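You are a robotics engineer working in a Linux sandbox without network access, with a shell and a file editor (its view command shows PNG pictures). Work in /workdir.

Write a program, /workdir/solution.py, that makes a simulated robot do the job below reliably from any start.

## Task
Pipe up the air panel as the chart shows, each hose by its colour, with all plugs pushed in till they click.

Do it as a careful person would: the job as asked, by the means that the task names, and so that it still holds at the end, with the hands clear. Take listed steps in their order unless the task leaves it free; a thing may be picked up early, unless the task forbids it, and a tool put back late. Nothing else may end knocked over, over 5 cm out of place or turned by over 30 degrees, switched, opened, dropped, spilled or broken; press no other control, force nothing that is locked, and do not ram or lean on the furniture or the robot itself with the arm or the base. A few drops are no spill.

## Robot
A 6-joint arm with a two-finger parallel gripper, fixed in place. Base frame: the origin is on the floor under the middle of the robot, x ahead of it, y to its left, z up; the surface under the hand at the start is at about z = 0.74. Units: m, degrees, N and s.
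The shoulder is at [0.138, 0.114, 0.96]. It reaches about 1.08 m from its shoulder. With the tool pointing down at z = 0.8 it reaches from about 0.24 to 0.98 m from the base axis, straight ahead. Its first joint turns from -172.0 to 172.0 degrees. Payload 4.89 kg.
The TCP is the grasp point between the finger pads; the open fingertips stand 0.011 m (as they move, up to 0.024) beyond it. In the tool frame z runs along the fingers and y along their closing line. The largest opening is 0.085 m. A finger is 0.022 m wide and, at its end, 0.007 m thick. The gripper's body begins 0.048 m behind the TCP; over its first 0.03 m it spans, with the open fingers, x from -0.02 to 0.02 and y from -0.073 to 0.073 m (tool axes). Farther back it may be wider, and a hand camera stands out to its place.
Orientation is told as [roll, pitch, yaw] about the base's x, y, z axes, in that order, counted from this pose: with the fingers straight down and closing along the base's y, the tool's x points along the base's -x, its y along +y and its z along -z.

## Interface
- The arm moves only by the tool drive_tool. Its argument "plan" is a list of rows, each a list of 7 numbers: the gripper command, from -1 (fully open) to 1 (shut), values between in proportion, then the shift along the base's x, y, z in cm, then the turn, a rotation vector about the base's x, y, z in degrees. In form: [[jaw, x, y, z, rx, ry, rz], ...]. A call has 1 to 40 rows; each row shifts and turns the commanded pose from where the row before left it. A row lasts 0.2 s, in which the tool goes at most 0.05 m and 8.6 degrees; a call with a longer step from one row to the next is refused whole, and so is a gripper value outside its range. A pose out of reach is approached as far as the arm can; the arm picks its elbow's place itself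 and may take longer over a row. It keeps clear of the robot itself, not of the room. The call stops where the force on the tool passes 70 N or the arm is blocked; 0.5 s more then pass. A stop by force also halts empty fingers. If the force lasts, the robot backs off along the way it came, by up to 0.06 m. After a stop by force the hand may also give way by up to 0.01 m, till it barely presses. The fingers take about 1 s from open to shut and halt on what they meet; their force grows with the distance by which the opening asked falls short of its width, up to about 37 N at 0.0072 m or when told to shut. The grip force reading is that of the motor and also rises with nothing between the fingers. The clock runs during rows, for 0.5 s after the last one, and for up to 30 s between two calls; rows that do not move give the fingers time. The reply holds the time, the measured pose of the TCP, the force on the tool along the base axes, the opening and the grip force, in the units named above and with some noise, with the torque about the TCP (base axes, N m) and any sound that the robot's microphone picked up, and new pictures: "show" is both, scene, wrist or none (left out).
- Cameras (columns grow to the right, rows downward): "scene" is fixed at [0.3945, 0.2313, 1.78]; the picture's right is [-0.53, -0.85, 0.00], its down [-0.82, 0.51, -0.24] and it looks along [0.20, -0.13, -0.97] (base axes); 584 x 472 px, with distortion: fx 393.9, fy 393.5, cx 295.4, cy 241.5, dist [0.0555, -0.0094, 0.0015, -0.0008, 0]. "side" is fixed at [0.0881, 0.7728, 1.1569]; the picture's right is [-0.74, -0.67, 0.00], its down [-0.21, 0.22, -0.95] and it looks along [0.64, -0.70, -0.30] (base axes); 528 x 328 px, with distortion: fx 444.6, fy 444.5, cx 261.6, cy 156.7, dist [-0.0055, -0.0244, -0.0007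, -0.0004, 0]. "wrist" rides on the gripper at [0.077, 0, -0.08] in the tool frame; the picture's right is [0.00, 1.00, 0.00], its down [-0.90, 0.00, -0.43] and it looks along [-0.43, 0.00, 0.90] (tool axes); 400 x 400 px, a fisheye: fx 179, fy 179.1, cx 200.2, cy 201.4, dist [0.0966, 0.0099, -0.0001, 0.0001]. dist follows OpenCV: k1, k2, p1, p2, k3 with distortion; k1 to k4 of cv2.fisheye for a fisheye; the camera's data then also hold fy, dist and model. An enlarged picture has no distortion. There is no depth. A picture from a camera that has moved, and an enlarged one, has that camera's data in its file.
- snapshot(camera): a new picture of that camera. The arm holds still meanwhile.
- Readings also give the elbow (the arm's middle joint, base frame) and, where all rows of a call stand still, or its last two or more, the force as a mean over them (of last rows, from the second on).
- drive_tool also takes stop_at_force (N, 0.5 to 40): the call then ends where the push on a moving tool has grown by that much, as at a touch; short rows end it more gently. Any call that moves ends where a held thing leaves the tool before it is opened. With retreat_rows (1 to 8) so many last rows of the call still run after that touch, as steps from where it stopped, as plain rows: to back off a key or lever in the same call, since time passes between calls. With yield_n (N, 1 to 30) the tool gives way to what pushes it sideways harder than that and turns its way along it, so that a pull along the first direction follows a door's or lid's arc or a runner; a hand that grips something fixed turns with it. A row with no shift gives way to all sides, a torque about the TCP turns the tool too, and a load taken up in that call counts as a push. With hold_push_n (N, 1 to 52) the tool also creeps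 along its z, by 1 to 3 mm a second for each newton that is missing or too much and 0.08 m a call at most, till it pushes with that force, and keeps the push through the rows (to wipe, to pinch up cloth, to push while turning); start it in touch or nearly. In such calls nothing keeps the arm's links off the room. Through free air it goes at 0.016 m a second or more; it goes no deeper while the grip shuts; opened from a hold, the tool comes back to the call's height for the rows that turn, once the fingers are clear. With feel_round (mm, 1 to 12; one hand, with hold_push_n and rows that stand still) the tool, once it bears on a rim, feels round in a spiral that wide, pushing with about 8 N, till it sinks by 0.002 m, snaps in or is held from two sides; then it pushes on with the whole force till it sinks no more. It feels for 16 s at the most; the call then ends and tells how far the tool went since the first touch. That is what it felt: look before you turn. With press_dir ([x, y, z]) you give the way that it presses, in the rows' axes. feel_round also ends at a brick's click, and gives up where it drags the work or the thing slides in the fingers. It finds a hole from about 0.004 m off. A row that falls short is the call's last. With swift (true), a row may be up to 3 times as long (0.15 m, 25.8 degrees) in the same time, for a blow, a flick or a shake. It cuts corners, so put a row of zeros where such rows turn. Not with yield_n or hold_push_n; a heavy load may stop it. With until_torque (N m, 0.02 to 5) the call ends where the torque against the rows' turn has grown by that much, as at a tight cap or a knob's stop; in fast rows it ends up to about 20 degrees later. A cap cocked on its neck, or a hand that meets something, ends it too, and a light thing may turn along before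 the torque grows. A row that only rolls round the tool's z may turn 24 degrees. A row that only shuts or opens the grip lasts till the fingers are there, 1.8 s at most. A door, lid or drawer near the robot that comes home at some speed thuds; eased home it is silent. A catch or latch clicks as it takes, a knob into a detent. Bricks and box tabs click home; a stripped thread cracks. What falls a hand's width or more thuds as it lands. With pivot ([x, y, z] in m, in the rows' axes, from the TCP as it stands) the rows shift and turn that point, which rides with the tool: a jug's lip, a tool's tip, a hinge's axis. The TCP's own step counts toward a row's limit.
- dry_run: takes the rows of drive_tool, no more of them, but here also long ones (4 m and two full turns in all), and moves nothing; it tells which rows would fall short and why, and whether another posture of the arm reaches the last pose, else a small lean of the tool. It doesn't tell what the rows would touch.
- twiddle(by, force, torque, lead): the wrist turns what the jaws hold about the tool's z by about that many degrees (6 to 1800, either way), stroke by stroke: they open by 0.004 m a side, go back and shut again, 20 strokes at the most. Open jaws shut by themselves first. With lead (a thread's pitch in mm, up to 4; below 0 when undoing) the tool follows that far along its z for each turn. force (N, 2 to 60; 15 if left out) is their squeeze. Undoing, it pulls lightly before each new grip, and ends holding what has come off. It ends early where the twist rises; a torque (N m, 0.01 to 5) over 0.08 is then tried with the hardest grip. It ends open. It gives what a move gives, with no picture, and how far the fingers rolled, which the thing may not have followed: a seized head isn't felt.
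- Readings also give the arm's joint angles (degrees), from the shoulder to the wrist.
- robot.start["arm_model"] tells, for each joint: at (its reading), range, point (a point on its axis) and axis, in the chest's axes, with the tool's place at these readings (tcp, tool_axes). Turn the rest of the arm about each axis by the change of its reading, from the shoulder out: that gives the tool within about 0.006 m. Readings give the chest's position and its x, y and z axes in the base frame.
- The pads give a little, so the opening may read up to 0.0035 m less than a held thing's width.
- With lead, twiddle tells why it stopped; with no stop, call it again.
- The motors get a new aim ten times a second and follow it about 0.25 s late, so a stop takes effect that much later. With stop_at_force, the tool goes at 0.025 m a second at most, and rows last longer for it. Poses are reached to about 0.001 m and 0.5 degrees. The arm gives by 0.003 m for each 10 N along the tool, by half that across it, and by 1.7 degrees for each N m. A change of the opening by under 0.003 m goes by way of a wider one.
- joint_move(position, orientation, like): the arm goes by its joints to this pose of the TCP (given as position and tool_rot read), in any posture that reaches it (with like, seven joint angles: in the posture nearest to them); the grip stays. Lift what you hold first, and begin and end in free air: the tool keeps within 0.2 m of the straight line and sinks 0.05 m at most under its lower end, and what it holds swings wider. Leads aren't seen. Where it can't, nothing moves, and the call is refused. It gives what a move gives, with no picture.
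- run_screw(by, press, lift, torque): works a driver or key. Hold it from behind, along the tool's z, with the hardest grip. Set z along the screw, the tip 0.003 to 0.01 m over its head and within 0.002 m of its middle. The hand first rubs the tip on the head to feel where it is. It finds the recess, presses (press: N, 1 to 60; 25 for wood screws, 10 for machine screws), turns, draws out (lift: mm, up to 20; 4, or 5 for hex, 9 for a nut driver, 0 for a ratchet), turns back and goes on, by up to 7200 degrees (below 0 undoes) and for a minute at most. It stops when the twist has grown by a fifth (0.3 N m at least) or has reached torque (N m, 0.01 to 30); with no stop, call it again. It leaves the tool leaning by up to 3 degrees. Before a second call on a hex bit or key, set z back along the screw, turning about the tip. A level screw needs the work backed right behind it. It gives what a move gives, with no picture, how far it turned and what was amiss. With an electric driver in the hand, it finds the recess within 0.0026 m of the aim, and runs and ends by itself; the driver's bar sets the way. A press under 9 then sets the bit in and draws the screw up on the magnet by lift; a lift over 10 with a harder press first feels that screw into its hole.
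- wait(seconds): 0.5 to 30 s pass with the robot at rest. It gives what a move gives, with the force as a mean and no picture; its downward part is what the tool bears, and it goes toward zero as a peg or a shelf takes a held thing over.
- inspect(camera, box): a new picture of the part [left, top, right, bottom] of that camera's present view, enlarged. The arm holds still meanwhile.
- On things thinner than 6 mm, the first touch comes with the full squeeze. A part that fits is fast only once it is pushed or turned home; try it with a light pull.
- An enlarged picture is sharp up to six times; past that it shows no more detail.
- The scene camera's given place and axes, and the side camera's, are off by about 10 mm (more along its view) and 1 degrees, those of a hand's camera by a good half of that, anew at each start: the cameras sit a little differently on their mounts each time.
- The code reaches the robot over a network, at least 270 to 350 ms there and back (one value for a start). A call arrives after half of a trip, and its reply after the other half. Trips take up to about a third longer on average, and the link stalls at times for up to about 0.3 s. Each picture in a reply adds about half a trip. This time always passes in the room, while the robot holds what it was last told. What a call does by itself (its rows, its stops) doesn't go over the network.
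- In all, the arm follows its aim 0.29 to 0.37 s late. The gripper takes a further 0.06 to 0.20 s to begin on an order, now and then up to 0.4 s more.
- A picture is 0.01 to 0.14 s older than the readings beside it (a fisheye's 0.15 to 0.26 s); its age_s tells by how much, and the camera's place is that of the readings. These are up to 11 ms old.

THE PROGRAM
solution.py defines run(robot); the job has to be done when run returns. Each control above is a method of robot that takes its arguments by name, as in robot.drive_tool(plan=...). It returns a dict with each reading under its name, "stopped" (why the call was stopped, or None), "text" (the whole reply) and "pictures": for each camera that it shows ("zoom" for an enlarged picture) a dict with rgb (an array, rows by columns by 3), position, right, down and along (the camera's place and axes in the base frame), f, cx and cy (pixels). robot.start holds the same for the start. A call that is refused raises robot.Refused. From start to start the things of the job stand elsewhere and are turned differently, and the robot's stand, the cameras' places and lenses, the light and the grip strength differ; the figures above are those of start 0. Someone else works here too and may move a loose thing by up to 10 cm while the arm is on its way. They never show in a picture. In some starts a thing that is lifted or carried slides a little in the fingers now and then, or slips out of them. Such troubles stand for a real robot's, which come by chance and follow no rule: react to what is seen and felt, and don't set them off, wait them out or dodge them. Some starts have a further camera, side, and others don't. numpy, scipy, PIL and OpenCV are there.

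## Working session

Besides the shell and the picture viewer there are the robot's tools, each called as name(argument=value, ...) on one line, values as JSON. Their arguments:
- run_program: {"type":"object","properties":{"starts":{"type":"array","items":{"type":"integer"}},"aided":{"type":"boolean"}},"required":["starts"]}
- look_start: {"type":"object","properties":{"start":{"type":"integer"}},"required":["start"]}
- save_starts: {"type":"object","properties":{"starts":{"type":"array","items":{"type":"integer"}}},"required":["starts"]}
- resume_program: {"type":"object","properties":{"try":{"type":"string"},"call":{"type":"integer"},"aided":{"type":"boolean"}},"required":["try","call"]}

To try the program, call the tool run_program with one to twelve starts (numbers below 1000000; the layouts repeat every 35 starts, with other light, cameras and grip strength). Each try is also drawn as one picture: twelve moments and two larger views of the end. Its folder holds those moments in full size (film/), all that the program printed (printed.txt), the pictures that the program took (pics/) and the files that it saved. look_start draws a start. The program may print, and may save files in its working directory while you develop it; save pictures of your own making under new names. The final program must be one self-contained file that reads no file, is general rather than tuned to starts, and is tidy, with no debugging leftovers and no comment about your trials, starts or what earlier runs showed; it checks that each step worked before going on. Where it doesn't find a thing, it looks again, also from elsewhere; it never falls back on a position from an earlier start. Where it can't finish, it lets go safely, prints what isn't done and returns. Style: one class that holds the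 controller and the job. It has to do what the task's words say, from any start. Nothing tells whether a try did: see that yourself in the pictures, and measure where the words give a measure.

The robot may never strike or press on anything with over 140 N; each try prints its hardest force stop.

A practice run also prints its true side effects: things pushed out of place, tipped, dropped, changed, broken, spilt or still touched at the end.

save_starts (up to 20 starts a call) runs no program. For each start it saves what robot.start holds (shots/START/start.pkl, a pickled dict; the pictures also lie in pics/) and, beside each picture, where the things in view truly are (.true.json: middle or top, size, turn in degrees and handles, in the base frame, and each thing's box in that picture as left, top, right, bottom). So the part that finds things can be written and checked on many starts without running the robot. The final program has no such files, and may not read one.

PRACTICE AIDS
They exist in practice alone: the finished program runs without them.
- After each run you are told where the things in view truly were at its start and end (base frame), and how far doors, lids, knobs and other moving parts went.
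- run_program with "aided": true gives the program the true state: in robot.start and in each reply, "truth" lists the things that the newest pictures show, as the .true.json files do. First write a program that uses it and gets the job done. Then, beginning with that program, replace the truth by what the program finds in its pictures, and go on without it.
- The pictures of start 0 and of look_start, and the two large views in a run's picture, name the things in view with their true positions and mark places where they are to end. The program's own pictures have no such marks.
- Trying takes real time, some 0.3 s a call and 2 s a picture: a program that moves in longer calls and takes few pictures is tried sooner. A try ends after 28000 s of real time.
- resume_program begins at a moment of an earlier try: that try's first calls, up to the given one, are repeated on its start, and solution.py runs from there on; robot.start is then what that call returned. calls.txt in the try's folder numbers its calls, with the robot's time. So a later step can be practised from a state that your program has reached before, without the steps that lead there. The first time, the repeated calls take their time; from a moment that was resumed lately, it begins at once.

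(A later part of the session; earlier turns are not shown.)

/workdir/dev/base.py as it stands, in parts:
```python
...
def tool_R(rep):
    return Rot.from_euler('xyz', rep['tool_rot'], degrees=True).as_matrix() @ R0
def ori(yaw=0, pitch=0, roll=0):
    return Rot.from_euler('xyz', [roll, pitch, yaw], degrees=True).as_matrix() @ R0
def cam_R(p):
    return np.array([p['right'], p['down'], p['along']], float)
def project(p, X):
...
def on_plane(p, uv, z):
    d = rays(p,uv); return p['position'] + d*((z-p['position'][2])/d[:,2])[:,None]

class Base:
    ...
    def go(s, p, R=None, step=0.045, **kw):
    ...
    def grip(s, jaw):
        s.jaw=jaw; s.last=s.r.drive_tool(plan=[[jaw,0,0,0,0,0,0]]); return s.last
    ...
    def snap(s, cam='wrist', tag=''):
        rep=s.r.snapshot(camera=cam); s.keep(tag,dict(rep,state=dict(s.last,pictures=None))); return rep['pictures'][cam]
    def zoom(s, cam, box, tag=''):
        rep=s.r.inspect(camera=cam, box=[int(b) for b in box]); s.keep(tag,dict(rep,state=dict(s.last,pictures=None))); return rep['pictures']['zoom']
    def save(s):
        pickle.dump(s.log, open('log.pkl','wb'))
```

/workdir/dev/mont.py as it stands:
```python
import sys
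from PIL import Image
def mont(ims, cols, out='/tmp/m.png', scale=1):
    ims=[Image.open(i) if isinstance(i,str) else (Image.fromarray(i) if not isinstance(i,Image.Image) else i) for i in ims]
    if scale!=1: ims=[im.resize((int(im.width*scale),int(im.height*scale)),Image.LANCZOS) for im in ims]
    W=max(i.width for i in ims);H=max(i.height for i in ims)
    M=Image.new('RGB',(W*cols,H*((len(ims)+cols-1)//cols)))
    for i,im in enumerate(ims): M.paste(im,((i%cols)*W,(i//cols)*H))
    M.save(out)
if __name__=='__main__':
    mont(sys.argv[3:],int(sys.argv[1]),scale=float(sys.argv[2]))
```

View /tmp/ma.png

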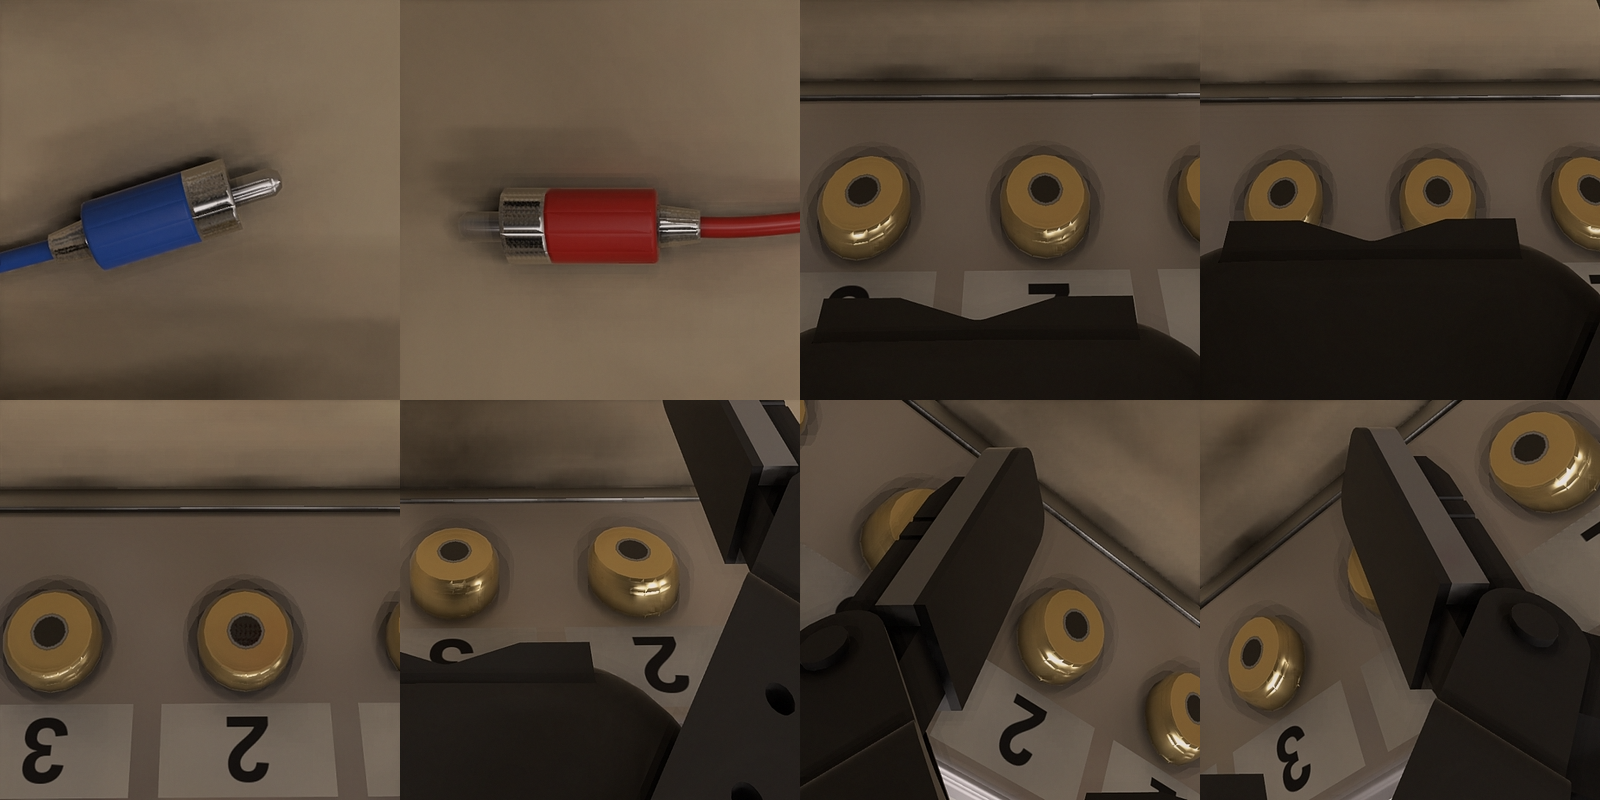

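View /tmp/m.png

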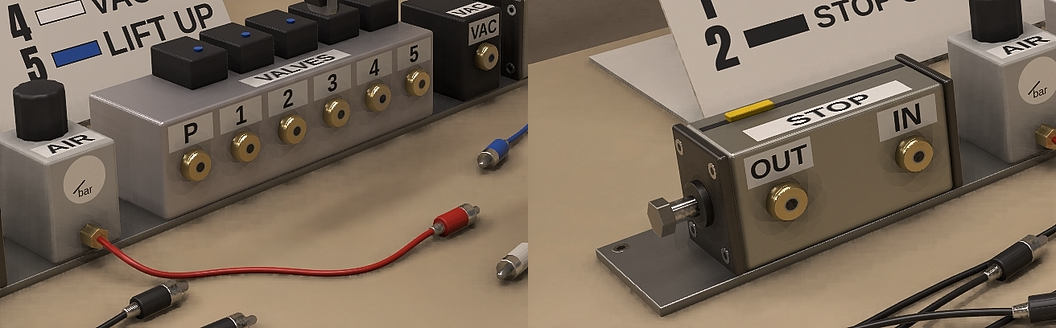

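```bash
cd /workdir; cat > dev/t1.py <<'E'
import sys; sys.path.insert(0,'/workdir/dev')
from base import *
from scipy import ndimage as ndi
from scipy.optimize import least_squares
L=pickle.load(open('runs/003_start0/log.pkl','rb'))+pickle.load(open('runs/004_start0/log.pkl','rb'))
print(L[4][1].keys()); print(L[4][1]['text'])
obs=[]
for tag,rep in L:
    if 'zoom' not in rep['pictures']: continue
    p=rep['pictures']['zoom']
    if p['position'][2]>1.0: continue
    im=p['rgb'].astype(np.float32)
    g=cv2.GaussianBlur(im,(0,0),0.8)
    y=(g[...,0]-g[...,2])/(g[...,0]+15)
    m=(y>0.47)&(g[...,1]>0.55*g[...,0])
    holes=ndi.binary_fill_holes(m)&~m
    lab,n=ndi.label(holes)
    Rt=tool_R(rep['state']); pt=np.array(rep['state']['position'])
    print('cam in tool',np.round(Rt.T@(p['position']-pt),4), np.round(Rt.T@p['along'],4),p['f'])
    for i in range(1,n+1):
        k=lab==i
        if k.sum()<40: continue
        v,u=np.nonzero(k)
        if g[k].mean()>55: continue
        X=on_plane(p,[u.mean(),v.mean()],0.775)[0]
        print('   ',k.sum(),round(u.mean(),1),round(v.mean(),1),np.round(X,4))
        obs.append((p,Rt,pt,np.array([u.mean(),v.mean()]),X))
pickle.dump(obs,open('/tmp/obs.pkl','wb'))
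E
python3 dev/t1.py
```

```text
dict_keys(['stopped', 'text', '2.17 times; it has an f, cx and cy of its own', 'pictures', 'state'])
2.17 times; it has an f, cx and cy of its own
cam in tool [ 0.0769 -0.001  -0.0804] [-4.293e-01 -7.000e-04  9.032e-01] 387.7
    203 178.5 263.4 [0.7899 0.3876 0.775 ]
cam in tool [ 0.0769 -0.0007 -0.0803] [-0.4293 -0.001   0.9031] 387.7
    198 134.4 261.7 [0.7902 0.2174 0.775 ]
cam in tool [ 0.0767 -0.0007 -0.0801] [-0.4294 -0.0043  0.9031] 387.7
    200 231.6 266.1 [0.7897 0.1337 0.775 ]
    213 62.0 267.2 [0.7905 0.0487 0.775 ]
    204 147.0 266.5 [0.79   0.0914 0.775 ]
cam in tool [ 0.0771 -0.001  -0.0802] [-0.4295 -0.0026  0.9031] 387.7
    213 256.0 265.1 [0.7897 0.0077 0.775 ]
cam in tool [ 0.0769 -0.0006 -0.0803] [-0.4297 -0.0043  0.903 ] 387.7
cam in tool [ 0.0764 -0.001  -0.0802] [-4.294e-01 -8.000e-04  9.031e-01] 755.3
cam in tool [ 0.077  -0.0013 -0.0799] [-4.292e-01  7.000e-04  9.032e-01] 700.8
cam in tool [ 0.0766 -0.0005 -0.0797] [-4.307e-01 -8.000e-04  9.025e-01] 619.9
    965 244.8 188.7 [0.7898 0.1344 0.775 ]
    970 62.2 190.3 [0.7904 0.0919 0.775 ]
cam in tool [ 0.0767 -0.0008 -0.0801] [-4.277e-01 -8.000e-04  9.038e-01] 573.4
    800 237.5 190.9 [0.7903 0.1344 0.775 ]
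    813 82.1 192.5 [0.791  0.0919 0.775 ]
cam in tool [ 0.077  -0.001  -0.0798] [-0.4305 -0.0018  0.9026] 740.7
    1156 245.1 230.6 [0.7988 0.1344 0.775 ]
    1190 49.1 231.4 [0.7995 0.09   0.775 ]
cam in tool [ 0.0764 -0.0012 -0.0808] [-0.4287  0.      0.9035] 572.3
    683 232.7 149.3 [0.7877 0.1345 0.775 ]
    689 54.0 150.7 [0.788  0.0924 0.775 ]
cam in tool [ 0.0782 -0.0011 -0.0801] [-4.283e-01  6.000e-04  9.036e-01] 616.1
    767 275.9 224.7 [0.7936 0.1382 0.775 ]
cam in tool [ 0.0759 -0.0007 -0.0802] [-4.296e-01 -8.000e-04  9.031e-01] 619.9
    1074 329.4 47.4 [0.7847 0.1764 0.775 ]
    630 51.4 252.3 [0.7851 0.0915 0.775 ]
```

```bash
cd /workdir; cat > dev/t2.py <<'E'
import sys; sys.path.insert(0,'/workdir/dev')
from base import *
from scipy.optimize import least_squares
for i in range(0,12):
    d=pickle.load(open(f'shots/{i}/start.pkl','rb')); p=d['pictures']['wrist']; Rt=tool_R(d)
    print(i,np.round(Rt.T@(p['position']-d['position']),4), np.round(Rt.T@p['along'],4),np.round(Rt.T@p['right'],4),p['f'],p['cx'],p['cy'],p['dist'],p['rgb'].shape, d['pictures']['scene']['f'])
obs=pickle.load(open('/tmp/obs.pkl','rb'))
ys=np.array([0.3876,0.2174,0.176,0.134,0.091,0.049,0.008])
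ids=[int(np.argmin(abs(ys-o[4][1]))) for o in obs]
def fix(p,d):
    Rc=cam_R(p); R2=Rot.from_rotvec(d[3:]).as_matrix().T@Rc
    return dict(p,position=p['position']+Rc.T@d[:3],right=R2[0],down=R2[1],along=R2[2])
def res(x):
    d=x[:6]; X=x[6:].reshape(-1,3); r=[]
    for o,i in zip(obs,ids):
        r+=list((project(fix(o[0],d),X[i])[0]-o[3]))
    r+=list(d[:3]/0.005*0.3)+list(d[3:]/0.01*0.3)+list((X[:,2]-X[3,2])*1000)
    return np.array(r)
x0=np.r_[np.zeros(6),np.c_[np.full(7,0.79),ys,np.full(7,0.775)].ravel()]
s=least_squares(res,x0,x_scale=1e-3)
print(np.round(s.x[:3]*1000,2),np.degrees(s.x[3:6])); print(np.round(s.x[6:].reshape(-1,3),4)); print(np.round(s.fun[:2*len(obs)],2))
C=np.linalg.inv(s.jac.T@s.jac)*0.3**2; print(np.sqrt(np.diag(C))[:18]*1000)
E
python3 dev/t2.py; python3 - <<'E'
import json
for i in (0,3,7):
  for t in json.load(open(f'/workdir/shots/{i}/pics/000_scene.true.json'))['things']:
    if 'corners' in t: print(i,t['name'],t['corners'])
E
```

```text
0 [ 0.0769 -0.0009 -0.0802] [-4.293e-01 -9.000e-04  9.032e-01] [-7.e-04  1.e+00  6.e-04] 179.0 200.2 201.4 [ 0.0966  0.0099 -0.0001  0.0001] (400, 400, 3) 393.9
1 [ 0.076   0.0002 -0.0802] [-4.308e-01  2.000e-04  9.024e-01] [-1.4e-03  1.0e+00 -9.0e-04] 179.0 200.2 201.4 [ 0.0966  0.0099 -0.0001  0.0001] (400, 400, 3) 419.9
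2 [ 0.0761  0.001  -0.0802] [-4.304e-01 -5.000e-04  9.027e-01] [-3.e-04  1.e+00  4.e-04] 179.0 200.2 201.4 [ 0.0966  0.0099 -0.0001  0.0001] (400, 400, 3) 432.3
3 [ 0.077   0.0009 -0.0803] [-4.308e-01 -4.000e-04  9.024e-01] [-1.e-03  1.e+00 -1.e-04] 179.0 200.2 201.4 [ 0.0966  0.0099 -0.0001  0.0001] (400, 400, 3) 560.6
4 [ 0.0776 -0.0005 -0.0803] [-0.431   0.001   0.9024] [ 5.e-04  1.e+00 -1.e-03] 179.0 200.2 201.4 [ 0.0966  0.0099 -0.0001  0.0001] (400, 400, 3) 467.7
5 [ 0.0776  0.0006 -0.0801] [-4.300e-01 -2.000e-04  9.028e-01] [-5.e-04  1.e+00  0.e+00] 179.0 200.2 201.4 [ 0.0966  0.0099 -0.0001  0.0001] (400, 400, 3) 451.8
6 [ 0.0772  0.0013 -0.0805] [-0.4318 -0.0014  0.902 ] [-0.0011  1.      0.0011] 179.0 200.2 201.4 [ 0.0966  0.0099 -0.0001  0.0001] (400, 400, 3) 488.0
7 [ 0.0756  0.0001 -0.0802] [-0.4309 -0.001   0.9025] [-1.2e-03  1.0e+00  6.0e-04] 179.0 200.2 201.4 [ 0.0966  0.0099 -0.0001  0.0001] (400, 400, 3) 503.2
8 [ 0.0767  0.0011 -0.0804] [-4.291e-01 -2.000e-04  9.032e-01] [-1.e-04  1.e+00  1.e-04] 179.0 200.2 201.4 [ 0.0966  0.0099 -0.0001  0.0001] (400, 400, 3) 441.7
9 [ 0.0759  0.0007 -0.0801] [-0.4299  0.0011  0.9028] [ 1.8e-03  1.0e+00 -3.0e-04] 179.0 200.2 201.4 [ 0.0966  0.0099 -0.0001  0.0001] (400, 400, 3) 456.8
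10 [ 0.0773 -0.0011 -0.0803] [-0.43    0.      0.9028] [3.e-04 1.e+00 1.e-04] 179.0 200.2 201.4 [ 0.0966  0.0099 -0.0001  0.0001] (400, 400, 3) 450.8
11 [ 0.0779 -0.0001 -0.0801] [-4.320e-01  3.000e-04  9.018e-01] [-1.e-04  1.e+00 -3.e-04] 179.0 200.2 201.4 [ 0.0966  0.0099 -0.0001  0.0001] (400, 400, 3) 499.6
[ 3.23 -0.62 -5.17] [-0.19005308  0.67235005  0.01689086]
[[0.7873 0.3931 0.7802]
 [0.7874 0.223  0.7802]
 [0.7869 0.1816 0.7802]
 [0.7874 0.1393 0.7802]
 [0.7871 0.0971 0.7805]
 [0.7874 0.0547 0.7802]
 [0.7873 0.0132 0.7802]]
[ 0.    0.   -0.    0.    0.32  0.23  0.    0.    0.25  0.18  0.    0.
 -0.02  1.2  -0.01  1.07 -0.55 -0.37 -0.56 -0.27  0.25 -0.61  0.08 -0.3
 -0.51 -0.27 -0.15 -0.8   0.56  0.33  0.    0.    0.52 -0.23]
[0.40525892 0.2395745  0.24956904 1.5718024  1.87618088 1.01148915
 0.38217349 0.20012955 0.34199326 0.38225736 0.21191305 0.34199326
 0.40230277 0.14176357 0.34199326 0.15115456 0.15603504 0.16419316]
0 black air hose [[0.738, 0.608, 0.742], [0.699, 0.619, 0.743], [0.658, 0.419, 0.747], [0.698, 0.41, 0.747]]
0 black air hose [[0.717, 0.336, 0.747], [0.701, 0.544, 0.742], [0.658, 0.542, 0.742], [0.662, 0.334, 0.747]]
0 blue air hose [[0.776, -0.2, 0.742], [0.718, 0.001, 0.747], [0.664, -0.016, 0.747], [0.739, -0.214, 0.742]]
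0 white air hose [[0.613, 0.015, 0.742], [0.598, 0.117, 0.747], [0.544, 0.106, 0.747], [0.571, 0.005, 0.742]]
0 blue air hose [[0.776, -0.345, 0.742], [0.731, -0.141, 0.747], [0.677, -0.156, 0.747], [0.734, -0.356, 0.742]]
0 red air hose [[0.784, 0.307, 0.76], [0.765, 0.308, 0.758], [0.66, 0.14, 0.747], [0.66, 0.14, 0.747]]
3 black air hose [[0.689, 0.467, 0.748], [0.625, 0.666, 0.742], [0.583, 0.653, 0.742], [0.632, 0.45, 0.747]]
3 black air hose [[0.735, 0.541, 0.742], [0.693, 0.55, 0.742], [0.638, 0.349, 0.747], [0.692, 0.336, 0.747]]
3 blue air hose [[0.622, -0.187, 0.742], [0.625, 0.022, 0.747], [0.569, 0.021, 0.747], [0.579, -0.187, 0.742]]
3 white air hose [[0.64, 0.209, 0.747], [0.584, 0.216, 0.747], [0.577, 0.112, 0.742], [0.621, 0.107, 0.742]]
3 blue air hose [[0.736, -0.101, 0.747], [0.681, -0.094, 0.747], [0.665, -0.306, 0.742], [0.704, -0.308, 0.742]]
3 red air hose [[0.784, 0.357, 0.76], [0.779, 0.358, 0.76], [0.727, 0.134, 0.747], [0.727, 0.134, 0.747]]
7 black air hose [[0.631, 0.366, 0.747], [0.59, 0.571, 0.742], [0.547, 0.563, 0.742], [0.575, 0.357, 0.747]]
7 black air hose [[0.817, 0.512, 0.742], [0.776, 0.527, 0.742], [0.696, 0.334, 0.747], [0.748, 0.314, 0.747]]
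7 blue air hose [[0.729, 0.042, 0.747], [0.677, 0.062, 0.747], [0.58, -0.12, 0.742], [0.616, -0.137, 0.742]]
7 white air hose [[0.677, 0.111, 0.742], [0.673, 0.214, 0.747], [0.617, 0.208, 0.747], [0.634, 0.106, 0.742]]
7 blue air hose [[0.821, -0.232, 0.742], [0.746, -0.037, 0.747], [0.694, -0.059, 0.747], [0.785, -0.25, 0.742]]
7 red air hose [[0.834, 0.357, 0.76], [0.82, 0.357, 0.759], [0.726, 0.165, 0.747], [0.726, 0.165, 0.747]]
```

```bash
cd /workdir; cat >> dev/base.py <<'E'
def fixcam(p,d):
    Rc=cam_R(p); R2=Rot.from_rotvec(d[3:]).as_matrix().T@Rc
    return dict(p,position=p['position']+Rc.T@d[:3],right=R2[0],down=R2[1],along=R2[2])
def ortho(p, origin, ex, ey, w, h, res):
    u,v=np.meshgrid((np.arange(w)-(w-1)/2)*res,(np.arange(h)-(h-1)/2)*res)
    X=np.array(origin)+u.reshape(-1,1)*np.array(ex)+v.reshape(-1,1)*np.array(ey)
    uv=project(p,X).reshape(h,w,2).astype(np.float32)
    return cv2.remap(p['rgb'],uv[...,0],uv[...,1],cv2.INTER_LINEAR)
D0=np.r_[np.array([3.23,-0.62,-5.17])/1000,np.radians([-0.19,0.672,0.017])]
E
cat > dev/t3.py <<'E'
import sys; sys.path.insert(0,'/workdir/dev')
from base import *
from mont import mont
L=[r['pictures']['zoom'] for t,r in pickle.load(open('runs/004_start0/log.pkl','rb')) if 'zoom' in r['pictures']]
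out=[]
for p,c,a in ((L[0],[0.712,0.021,0.747],106),(L[1],[0.66,0.119,0.747],-90)):
    p=fixcam(p,D0); a=np.radians(a)
    im=ortho(p,c,[np.cos(a),np.sin(a),0],[np.sin(a),-np.cos(a),0],701,301,1e-4).copy()
    for k in range(0,701,50): cv2.line(im,(k,0),(k,20 if (k-350)%100 else 40),(255,255,255),1)
    for k in (80,150,220): cv2.line(im,(0,k),(700,k),(0,255,0),1)
    out.append(im)
mont(out,2)
E
python3 dev/t3.py
```

```text
(no output)
```

View /tmp/m.png

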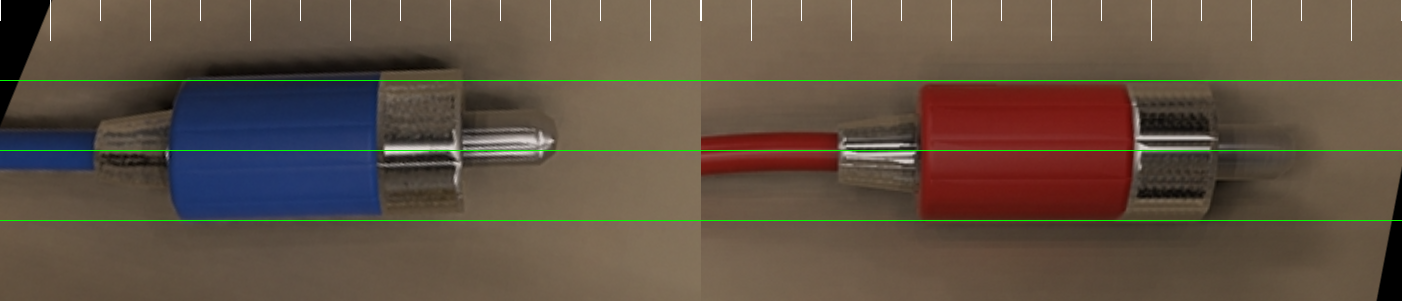

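```bash
cd /workdir; cat >> dev/base.py <<'E'
def jaw_for(w): return 1-2*w/0.085
def brief(r):
    extra=[l for l in r['text'].split('\n') if not l.startswith(('t:','position','tool_rot','force:','torque','opening','grip_force','joint','elbow','chest'))]
    return f"{r['t']} p{r['position']} r{r['tool_rot']} F{r['force']} T{r['torque']} o{r['opening']} g{r['grip_force']} {r['stopped'] or ''} {extra or ''}"
def look(b, X, half, tag=''):
    p=b.snap(tag=tag)
    u=project(p,X)[0]
    return b.zoom('wrist',[u[0]-half,u[1]-half,u[0]+half,u[1]+half],tag)
def still(b,n=2):
    b.last=b.r.drive_tool(plan=[[b.jaw,0,0,0,0,0,0]]*n); return b.last
E
cat dev/base.py > solution.py; cat >> solution.py <<'E'
def run(robot):
    b=Base(robot)
    b.go([0.62,0.22,0.80],ori())
    for w in (0.030,0.022,0.014):
        b.grip(jaw_for(w))
        b.go([0.62,0.22,0.770]); print(brief(still(b)))
        r=b.go([0.62,0.22,0.755],step=0.001,stop_at_force=3); print(w,brief(r)); print(brief(still(b,3)))
        b.go([0.62,0.22,0.775])
    b.go([0.62,0.22,0.80])
    b.grip(jaw_for(0.028))
    b.go([0.7143,0.0139,0.80],ori(108)); still(b)
    b.zoom('wrist',[150,150,250,250])
    b.go([0.7143,0.0139,0.7655]); print(brief(still(b)))
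    b.zoom('wrist',[150,180,250,280])
    print(brief(b.grip(1.0)))
    b.zoom('wrist',[165,200,235,270])
    b.go([0.7143,0.0139,0.80]); print(brief(still(b)))
    b.go([0.735,0.0132,0.7802+0.0185],ori(0)); print(brief(still(b)))
    b.snap()
    b.zoom('wrist',[165,215,235,285])
    b.zoom('side',[220,150,310,210])
    for k in range(22):
        x=0.755+0.001*k
        b.go([x,0.0132,0.7802+0.0185]); r=still(b,2); print(round(x,4),brief(r))
        if k in (0,8): b.zoom('wrist',[165,215,235,285])
        if abs(r['force'][0])>35: break
    b.zoom('wrist',[165,215,235,285])
    b.zoom('side',[220,150,310,210])
    b.save()
E
```

```text
(no output)
```

run_program(starts=[0])

```text
start 0: the program ran to its end; ended at 120 s after 84 calls; force stops 0; side effects: ap plug2b is still touched; picture: runs/005_start0/film.png
truly, at the start (base frame, m): black air hose middle [0.699, 0.522, 0.746]; black hose plug middle [0.647, 0.402, 0.747], turned 149.0 degrees; black hose plug middle [0.702, 0.39, 0.747], turned -9.0 degrees; black air hose middle [0.685, 0.45, 0.743]; black hose plug middle [0.66, 0.313, 0.747], turned -3.0 degrees; black hose plug middle [0.717, 0.315, 0.747], turned 7.0 degrees; blue air hose middle [0.727, -0.117, 0.742]; blue hose plug middle [0.658, 0.003, 0.747], turned 5.0 degrees; blue hose plug middle [0.712, 0.021, 0.747], turned -132.0 degrees; white air hose middle [0.584, 0.051, 0.743]; white hose plug middle [0.539, 0.126, 0.747], turned -41.0 degrees; white hose plug middle [0.594, 0.138, 0.747], turned -107.0 degrees; blue air hose middle [0.732, -0.26, 0.743]; blue hose plug middle [0.672, -0.136, 0.747], turned -161.0 degrees; blue hose plug middle [0.726, -0.121, 0.747], turned -174.0 degrees; red air hose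 middle [0.704, 0.239, 0.746]
truly, at the end (base frame, m): black air hose middle [0.699, 0.522, 0.746]; black hose plug middle [0.647, 0.402, 0.747], turned 149.0 degrees; black hose plug middle [0.702, 0.39, 0.747], turned -9.0 degrees; black air hose middle [0.685, 0.45, 0.743]; black hose plug middle [0.66, 0.313, 0.747], turned -3.0 degrees; black hose plug middle [0.717, 0.315, 0.747], turned 7.0 degrees; blue air hose middle [0.704, -0.096, 0.749]; blue hose plug middle [0.655, 0.009, 0.747], turned -177.0 degrees; blue hose plug middle [0.774, 0.015, 0.78], turned -93.0 degrees; white air hose middle [0.584, 0.051, 0.743]; white hose plug middle [0.539, 0.126, 0.747], turned -41.0 degrees; white hose plug middle [0.594, 0.138, 0.747], turned -107.0 degrees; blue air hose middle [0.731, -0.247, 0.743]; blue hose plug middle [0.66, -0.134, 0.747], turned -161.0 degrees; blue hose plug middle [0.706, -0.107, 0.747], turned -143.0 degrees; red air hose middle [0.704, 0.239, 0.746]
0137 g37.0  ['mean force: [-3.05, 1.45, -1.74]']
0.76 74.4 p[0.7593, 0.0144, 0.7984] r[0.2, 0.1, 0.2] F[-4.5, 3.3, -0.1] T[0.08, 0.06, 0.1] o0.0137 g36.3  ['mean force: [-4.15, 3.35, -0.03]']
0.761 77.1 p[0.7595, 0.0145, 0.7985] r[0.2, 0.3, 0.2] F[-5.9, 3.2, -1.7] T[0.06, 0.13, 0.07] o0.0143 g37.0  ['mean force: [-5.92, 3.62, -1.15]']
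0.762 79.9 p[0.7603, 0.0147, 0.7984] r[0.1, 0.2, 0.1] F[-6.0, 1.5, 0.2] T[0.02, 0.09, 0.04] o0.0143 g36.4  ['mean force: [-5.8, 1.7, 0.5]']
0.763 82.6 p[0.7608, 0.0147, 0.7984] r[0.1, 0.2, 0.1] F[-7.8, 2.4, 0.8] T[0.06, 0.09, 0.05] o0.0136 g36.5  ['mean force: [-7.13, 1.38, 0.86]']
0.764 85.8 p[0.7608, 0.0147, 0.7982] r[0.1, 0.2, 0.1] F[-8.6, 2.2, 1.5] T[0.05, 0.11, 0.09] o0.0136 g36.6  ['mean force: [-7.88, 1.68, 0.67]']
0.765 88.7 p[0.7613, 0.0146, 0.7983] r[0.1, 0.4, 0.2] F[-9.9, 2.3, -1.1] T[0.06, 0.18, 0.1] o0.0136 g36.7  ['mean force: [-9.34, 2.93, -0.32]']
0.766 91.4 p[0.7622, 0.0148, 0.7985] r[0.0, 0.4, 0.1] F[-11.5, 0.5, 1.4] T[0.05, 0.16, 0.02] o0.0136 g36.5  ['mean force: [-11.35, 1.16, 1.88]']
0.767 94.2 p[0.7644, 0.0147, 0.7985] r[0.1, 0.3, 0.1] F[-8.6, 2.5, 1.7] T[0.05, 0.09, 0.03] o0.0136 g36.9  ['mean force: [-9.13, 2.09, 1.48]']
0.768 96.9 p[0.7651, 0.0147, 0.7983] r[0.1, 0.4, 0.2] F[-8.7, 2.0, 0.0] T[0.08, 0.16, 0.05] o0.0136 g37.3  ['mean force: [-9.12, 2.75, 0.21]']
0.769 99.7 p[0.7663, 0.0146, 0.7983] r[0.2, 0.3, 0.2] F[-9.8, 3.5, 1.3] T[0.04, 0.14, 0.06] o0.0136 g37.6  ['mean force: [-10.08, 4.28, 1.64]']
0.77 102.4 p[0.7664, 0.0146, 0.7984] r[0.2, 0.5, 0.2] F[-13.8, 3.9, 2.7] T[0.05, 0.22, 0.05] o0.0136 g37.6  ['mean force: [-14.02, 4.2, 2.5]']
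0.771 105.0 p[0.7664, 0.0147, 0.7984] r[0.1, 0.5, 0.1] F[-15.9, 1.7, 2.2] T[0.04, 0.15, 0.04] o0.0136 g36.2  ['mean force: [-15.76, 2.59, 2.62]']
0.772 107.8 p[0.7665, 0.0147, 0.7984] r[0.1, 0.6, 0.1] F[-18.4, 2.7, 3.4] T[0.05, 0.2, 0.03] o0.0136 g37.1  ['mean force: [-18.31, 3.11, 3.21]']
0.773 110.7 p[0.7668, 0.0147, 0.7982] r[0.1, 0.9, 0.1] F[-22.3, 1.7, 3.0] T[0.06, 0.25, 0.03] o0.0136 g37.0  ['mean force: [-21.79, 2.35, 3.24]']
0.774 113.4 p[0.7671, 0.0145, 0.7983] r[0.2, 1.1, 0.1] F[-24.2, 3.3, 4.8] T[0.05, 0.41, 0.04] o0.0136 g37.0  ['mean force: [-24.41, 3.52, 3.93]']
0.775 116.1 p[0.7672, 0.0145, 0.7983] r[0.2, 1.1, 0.1] F[-24.8, 3.7, 4.5] T[0.09, 0.37, 0.07] o0.0136 g36.9  ['mean force: [-24.39, 3.24, 4.03]']
0.776 118.9 p[0.7677, 0.0146, 0.7977] r[0.1, 1.4, 0.1] F[-26.0, 2.3, 2.0] T[0.06, 0.47, 0.06] o0.0136 g36.5  ['mean force: [-26.47, 2.96, 2.48]']
```

```bash
cd /workdir; cut -c1-220 runs/005_start0/printed.txt | head -36; python3 dev/mont.py 5 0.9 $(ls runs/005_start0/pics/*.png | grep -v 000_)
```

```text
7.9 p[0.6188, 0.2214, 0.7718] r[0.0, 0.0, 0.0] F[0.6, 0.3, -0.5] T[0.02, -0.03, 0.0] o0.0296 g0.1  ['mean force: [-0.14, -0.21, 0.07]']
0.03 10.9 p[0.6197, 0.2193, 0.7636] r[0.0, 0.0, 0.0] F[-0.2, -0.8, -0.2] T[-0.02, 0.03, -0.02] o0.0296 g0.1 stopped in row 11: the force on the tool changed by as much as was asked; the commanded pose now lies on the row
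12.6 p[0.6202, 0.2189, 0.7637] r[0.0, 0.0, 0.0] F[0.0, -0.2, -0.3] T[0.0, -0.02, -0.02] o0.0296 g0.0  ['mean force: [0.06, 0.02, -0.04]']
18.0 p[0.6202, 0.2205, 0.7698] r[0.0, 0.0, 0.0] F[0.6, 0.1, -0.2] T[0.03, 0.01, 0.05] o0.0219 g0.1  ['mean force: [-0.21, 0.09, 0.16]']
0.022 20.5 p[0.6207, 0.2208, 0.7639] r[0.0, 0.0, 0.0] F[0.9, 0.4, 0.3] T[0.03, -0.04, -0.04] o0.0219 g0.0 stopped in row 8: the force on the tool changed by as much as was asked; the commanded pose now lies on the row's 
22.2 p[0.6207, 0.2208, 0.7639] r[0.0, 0.0, 0.0] F[0.2, 0.2, 0.7] T[-0.04, 0.0, -0.06] o0.0219 g0.1  ['mean force: [-0.02, -0.12, 0.08]']
27.6 p[0.6197, 0.2201, 0.7696] r[0.0, 0.0, 0.0] F[0.1, 0.1, -0.1] T[0.05, -0.02, 0.0] o0.0137 g0.1  ['mean force: [0.16, -0.12, -0.03]']
0.014 30.4 p[0.6199, 0.2202, 0.7644] r[0.0, 0.0, 0.0] F[-0.5, 0.5, 0.3] T[0.01, -0.03, 0.02] o0.0137 g0.0 stopped in row 10: the force on the tool changed by as much as was asked; the commanded pose now lies on the row's
32.1 p[0.6199, 0.2202, 0.7644] r[0.0, 0.0, 0.0] F[0.7, 0.1, -0.3] T[0.0, 0.01, -0.01] o0.0137 g0.0  ['mean force: [0.04, 0.08, 0.16]']
44.6 p[0.7149, 0.0138, 0.7653] r[0.1, -0.2, 107.8] F[-0.1, 0.8, -0.3] T[-0.01, 0.02, 0.01] o0.0272 g0.0  ['mean force: [-0.12, -0.15, 0.07]']
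47.1 p[0.7149, 0.0138, 0.7653] r[0.1, -0.2, 107.8] F[-0.2, 0.2, 0.1] T[-0.01, -0.03, 0.0] o0.0141 g36.7  ['mean force: [-0.03, -0.14, 0.09]']
50.4 p[0.7158, 0.012, 0.7979] r[0.1, -0.2, 107.8] F[-1.2, -0.7, 0.4] T[0.0, 0.01, 0.0] o0.0141 g36.8  ['mean force: [-0.01, -0.18, -0.13]']
55.8 p[0.7347, 0.0137, 0.7986] r[0.0, -0.1, 0.0] F[-0.1, -0.3, 0.1] T[-0.02, 0.0, 0.05] o0.0141 g36.8  ['mean force: [0.28, 0.03, -0.26]']
0.755 60.1 p[0.7544, 0.0136, 0.7981] r[0.0, -0.1, 0.0] F[0.5, 0.4, -0.7] T[-0.01, -0.01, -0.01] o0.0141 g37.0  ['mean force: [-0.01, -0.12, -0.29]']
0.756 63.5 p[0.7558, 0.0138, 0.799] r[0.0, -0.1, 0.0] F[-0.1, 0.3, 0.2] T[-0.02, 0.02, 0.03] o0.0141 g37.1  ['mean force: [-0.04, -0.37, -0.09]']
0.757 66.1 p[0.7558, 0.0138, 0.799] r[0.0, -0.1, 0.0] F[0.0, -0.5, -0.6] T[-0.01, -0.02, 0.0] o0.0141 g36.5  ['mean force: [-0.1, -0.22, -0.13]']
0.758 68.9 p[0.7571, 0.0149, 0.7983] r[0.1, 0.0, 0.1] F[-2.1, 1.8, -1.4] T[0.05, 0.04, 0.04] o0.0141 g36.9  ['mean force: [-1.48, 1.83, -1.6]']
0.759 71.6 p[0.7585, 0.0148, 0.7986] r[0.1, 0.2, 0.1] F[-3.0, 1.8, -1.0] T[0.0, 0.11, 0.06] o0.0137 g37.0  ['mean force: [-3.05, 1.45, -1.74]']
0.76 74.4 p[0.7593, 0.0144, 0.7984] r[0.2, 0.1, 0.2] F[-4.5, 3.3, -0.1] T[0.08, 0.06, 0.1] o0.0137 g36.3  ['mean force: [-4.15, 3.35, -0.03]']
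0.761 77.1 p[0.7595, 0.0145, 0.7985] r[0.2, 0.3, 0.2] F[-5.9, 3.2, -1.7] T[0.06, 0.13, 0.07] o0.0143 g37.0  ['mean force: [-5.92, 3.62, -1.15]']
0.762 79.9 p[0.7603, 0.0147, 0.7984] r[0.1, 0.2, 0.1] F[-6.0, 1.5, 0.2] T[0.02, 0.09, 0.04] o0.0143 g36.4  ['mean force: [-5.8, 1.7, 0.5]']
0.763 82.6 p[0.7608, 0.0147, 0.7984] r[0.1, 0.2, 0.1] F[-7.8, 2.4, 0.8] T[0.06, 0.09, 0.05] o0.0136 g36.5  ['mean force: [-7.13, 1.38, 0.86]']
0.764 85.8 p[0.7608, 0.0147, 0.7982] r[0.1, 0.2, 0.1] F[-8.6, 2.2, 1.5] T[0.05, 0.11, 0.09] o0.0136 g36.6  ['mean force: [-7.88, 1.68, 0.67]']
0.765 88.7 p[0.7613, 0.0146, 0.7983] r[0.1, 0.4, 0.2] F[-9.9, 2.3, -1.1] T[0.06, 0.18, 0.1] o0.0136 g36.7  ['mean force: [-9.34, 2.93, -0.32]']
0.766 91.4 p[0.7622, 0.0148, 0.7985] r[0.0, 0.4, 0.1] F[-11.5, 0.5, 1.4] T[0.05, 0.16, 0.02] o0.0136 g36.5  ['mean force: [-11.35, 1.16, 1.88]']
0.767 94.2 p[0.7644, 0.0147, 0.7985] r[0.1, 0.3, 0.1] F[-8.6, 2.5, 1.7] T[0.05, 0.09, 0.03] o0.0136 g36.9  ['mean force: [-9.13, 2.09, 1.48]']
0.768 96.9 p[0.7651, 0.0147, 0.7983] r[0.1, 0.4, 0.2] F[-8.7, 2.0, 0.0] T[0.08, 0.16, 0.05] o0.0136 g37.3  ['mean force: [-9.12, 2.75, 0.21]']
0.769 99.7 p[0.7663, 0.0146, 0.7983] r[0.2, 0.3, 0.2] F[-9.8, 3.5, 1.3] T[0.04, 0.14, 0.06] o0.0136 g37.6  ['mean force: [-10.08, 4.28, 1.64]']
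0.77 102.4 p[0.7664, 0.0146, 0.7984] r[0.2, 0.5, 0.2] F[-13.8, 3.9, 2.7] T[0.05, 0.22, 0.05] o0.0136 g37.6  ['mean force: [-14.02, 4.2, 2.5]']
0.771 105.0 p[0.7664, 0.0147, 0.7984] r[0.1, 0.5, 0.1] F[-15.9, 1.7, 2.2] T[0.04, 0.15, 0.04] o0.0136 g36.2  ['mean force: [-15.76, 2.59, 2.62]']
0.772 107.8 p[0.7665, 0.0147, 0.7984] r[0.1, 0.6, 0.1] F[-18.4, 2.7, 3.4] T[0.05, 0.2, 0.03] o0.0136 g37.1  ['mean force: [-18.31, 3.11, 3.21]']
0.773 110.7 p[0.7668, 0.0147, 0.7982] r[0.1, 0.9, 0.1] F[-22.3, 1.7, 3.0] T[0.06, 0.25, 0.03] o0.0136 g37.0  ['mean force: [-21.79, 2.35, 3.24]']
0.774 113.4 p[0.7671, 0.0145, 0.7983] r[0.2, 1.1, 0.1] F[-24.2, 3.3, 4.8] T[0.05, 0.41, 0.04] o0.0136 g37.0  ['mean force: [-24.41, 3.52, 3.93]']
0.775 116.1 p[0.7672, 0.0145, 0.7983] r[0.2, 1.1, 0.1] F[-24.8, 3.7, 4.5] T[0.09, 0.37, 0.07] o0.0136 g36.9  ['mean force: [-24.39, 3.24, 4.03]']
0.776 118.9 p[0.7677, 0.0146, 0.7977] r[0.1, 1.4, 0.1] F[-26.0, 2.3, 2.0] T[0.06, 0.47, 0.06] o0.0136 g36.5  ['mean force: [-26.47, 2.96, 2.48]']
```

View /tmp/m.png

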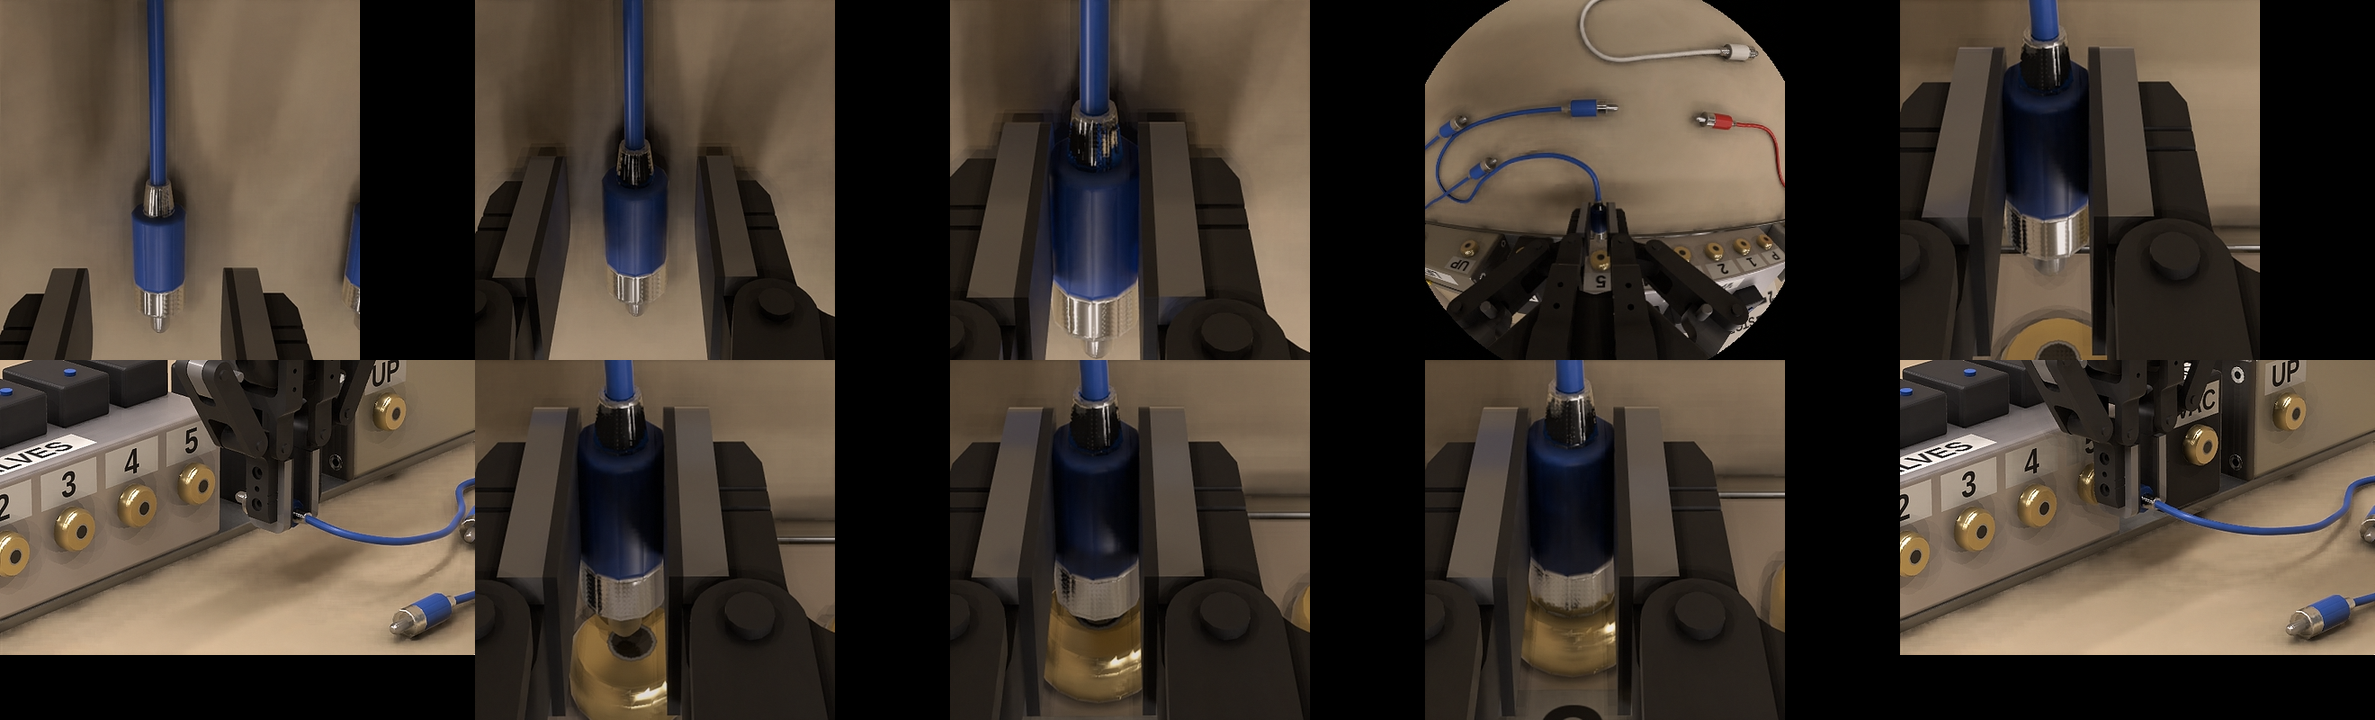

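```bash
cd /workdir; sed -n 26,40p runs/005_start0/calls.txt | tr '\n' ';'; cat dev/base.py > solution.py; cat >> solution.py <<'E'
def run(robot):
    b=Base(robot); b.jaw=1.0
    y0,z0=0.0149,0.7985
    for dy,dz in ((0,0),(2,0),(3,0),(4,0),(5,0),(0,2),(0,3),(0,4),(0,-2),(0,-3),(0,-4)):
        b.go([0.752,y0+dy/1000,z0+dz/1000],ori()); p0=b.last['position']
        r=b.go([0.762,y0+dy/1000,z0+dz/1000]); r=still(b,2)
        print(dy,dz,p0,brief(r)[:150])
    b.go([0.752,y0,z0],ori())
    r=b.go([0.775,y0,z0],step=0.002,stop_at_force=25); print(r['text']); print(r.keys())
    print(brief(still(b,3)))
    b.go([0.7665,y0,z0]); print(brief(still(b,3)))
    for x in (0.765,0.764,0.763,0.762,0.761):
        print(brief(b.go([x,y0,z0])))
    b.go([0.7665,y0,z0])
    print(brief(b.grip(jaw_for(0.026))))
    b.go([0.7665,y0,z0+0.05]); b.snap()
    b.zoom('side',[220,150,310,210])
E
```

```text
26 44.6 s drive_tool;27 45.0 s inspect;28 47.1 s drive_tool;29 47.5 s inspect;30 48.9 s drive_tool;31 50.4 s drive_tool;32 54.3 s drive_tool;33 55.8 s drive_tool;34 56.1 s snapshot;35 56.7 s inspect;36 57.2 s inspect;37 58.7 s drive_tool;38 60.1 s drive_tool;39 60.5 s inspect;40 62.1 s drive_tool;
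```

resume_program(try="005_start0", call=33)

```text
start 0: the program ran to its end; ended at 121 s after 48 calls; force stops 0; side effects: none; picture: runs/006_start0/film.png
truly, at the start (base frame, m): black air hose middle [0.699, 0.522, 0.746]; black hose plug middle [0.647, 0.402, 0.747], turned 149.0 degrees; black hose plug middle [0.702, 0.39, 0.747], turned -9.0 degrees; black air hose middle [0.685, 0.45, 0.743]; black hose plug middle [0.66, 0.313, 0.747], turned -3.0 degrees; black hose plug middle [0.717, 0.315, 0.747], turned 7.0 degrees; blue air hose middle [0.727, -0.117, 0.742]; blue hose plug middle [0.658, 0.003, 0.747], turned 5.0 degrees; blue hose plug middle [0.712, 0.021, 0.747], turned -132.0 degrees; white air hose middle [0.584, 0.051, 0.743]; white hose plug middle [0.539, 0.126, 0.747], turned -41.0 degrees; white hose plug middle [0.594, 0.138, 0.747], turned -107.0 degrees; blue air hose middle [0.732, -0.26, 0.743]; blue hose plug middle [0.672, -0.136, 0.747], turned -161.0 degrees; blue hose plug middle [0.726, -0.121, 0.747], turned -174.0 degrees; red air hose middle [0.704, 0.239, 0.746]
truly, at the end (base frame, m): black air hose middle [0.699, 0.522, 0.746]; black hose plug middle [0.647, 0.402, 0.747], turned 149.0 degrees; black hose plug middle [0.702, 0.39, 0.747], turned -9.0 degrees; black air hose middle [0.685, 0.45, 0.743]; black hose plug middle [0.66, 0.313, 0.747], turned -3.0 degrees; black hose plug middle [0.717, 0.315, 0.747], turned 7.0 degrees; blue air hose middle [0.702, -0.095, 0.75]; blue hose plug middle [0.654, 0.01, 0.747], turned 178.0 degrees; blue hose plug middle [0.77, 0.015, 0.78], turned 79.0 degrees; white air hose middle [0.584, 0.051, 0.743]; white hose plug middle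 [0.539, 0.126, 0.747], turned -41.0 degrees; white hose plug middle [0.594, 0.138, 0.747], turned -107.0 degrees; blue air hose middle [0.72, -0.245, 0.743]; blue hose plug middle [0.604, -0.151, 0.747], turned -107.0 degrees; blue hose plug middle [0.705, -0.104, 0.747], turned -159.0 degrees; red air hose middle [0.704, 0.239, 0.746]
41 g36.9  ['mean force: [-5.1, 0.0, -2.9]']
0 3 [0.7508, 0.016, 0.8028] 82.5 p[0.7595, 0.0153, 0.8008] r[-0.1, 0.6, -0.3] F[-3.9, -1.4, -3.2] T[-0.04, 0.19, -0.04] o0.0141 g36.7  ['mean force: [-3.93, -1.42, -3.7]']
0 4 [0.7511, 0.0154, 0.8036] 86.5 p[0.7596, 0.0153, 0.8015] r[-0.1, 0.5, -0.3] F[-5.3, -2.2, -1.3] T[-0.05, 0.14, -0.05] o0.0141 g36.4  ['mean force: [-5.07, -1.41, -1.58]']
0 -2 [0.7516, 0.0154, 0.7977] 90.4 p[0.7577, 0.0154, 0.797] r[0.0, 0.9, -0.3] F[-12.1, 0.1, 1.7] T[-0.01, 0.21, 0.01] o0.0141 g36.7  ['mean force: [-13.0, -0.24, 2.35]']
0 -3 [0.7519, 0.0162, 0.7962] 94.5 p[0.7572, 0.0158, 0.7959] r[0.0, 0.9, -0.2] F[-14.1, 0.7, 3.6] T[-0.02, 0.19, 0.04] o0.0141 g36.7  ['mean force: [-14.72, 0.37, 3.69]']
0 -4 [0.7523, 0.015, 0.7947] 98.5 p[0.7574, 0.0144, 0.7949] r[0.1, 0.9, -0.2] F[-13.7, 1.1, 1.0] T[0.02, 0.23, 0.03] o0.0141 g36.6  ['mean force: [-13.3, 0.27, 1.57]']
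t: 103.2
position: [0.7673, 0.0148, 0.7988]
tool_rot: [0.1, 1.2, -0.2]
force: [-23.7, 0.6, 2.6]
torque: [0.03, 0.32, 0.02]
opening: 0.0136
grip_force: 36.9
joint angles: [-9.7, 42.1, 0.0, 84.3, 125.1, 90.1, -9.5]
elbow: [0.3443, -0.0415, 1.2733]
joints allow a turn about the tool's z of: [180.0, -160.0]
chest position: [-0.0006, 0.0001, 0.9602]
chest axes: [[1.0, 0.0, 0.0006], [0.0, 1.0, 0.0], [-0.0006, 0.0, 1.0]]
heard: snap
dict_keys(['stopped', 'text', 't', 'position', 'tool_rot', 'force', 'torque', 'opening', 'grip_force', 'joint angles', 'elbow', "joints allow a turn about the tool's z of", 'chest position', 'chest axes', 'heard', 'pictures'])
104.9 p[0.7674, 0.0148, 0.7986] r[0.1, 1.2, -0.2] F[-22.7, -0.4, 2.7] T[-0.01, 0.27, 0.03] o0.0136 g36.7  ['mean force: [-23.0, 0.44, 2.67]']
107.8 p[0.7671, 0.0149, 0.7983] r[0.0, 0.3, -0.2] F[-0.2, 0.7, -4.4] T[0.03, 0.05, 0.01] o0.0136 g36.8  ['mean force: [0.02, 0.07, -3.69]']
109.0 p[0.767, 0.0149, 0.7982] r[0.1, 0.1, -0.2] F[3.5, 1.1, -3.9] T[0.01, 0.02, -0.01] o0.0136 g37.0  
110.5 p[0.767, 0.0149, 0.7982] r[0.0, 0.0, -0.3] F[6.8, 0.5, -4.2] T[-0.01, 0.0, 0.0] o0.0136 g36.5  
111.8 p[0.7654, 0.0148, 0.7983] r[0.0, -0.1, -0.2] F[8.8, 0.0, -4.2] T[0.0, -0.04, 0.0] o0.0136 g36.4  
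113.1 p[0.7646, 0.0149, 0.7983] r[0.0, -0.1, -0.2] F[8.9, -0.1, -4.1] T[0.01, -0.03, -0.01] o0.0136 g36.7  
114.4 p[0.7633, 0.0149, 0.7981] r[0.0, -0.1, -0.2] F[9.1, 0.0, -5.5] T[0.07, -0.04, 0.01] o0.0136 g36.9  
117.9 p[0.7635, 0.0149, 0.7985] r[0.0, 0.6, -0.2] F[0.5, 0.4, 0.1] T[0.03, -0.01, 0.02] o0.0262 g0.0  ['mean force: [-0.56, 0.2, -0.13]']
```

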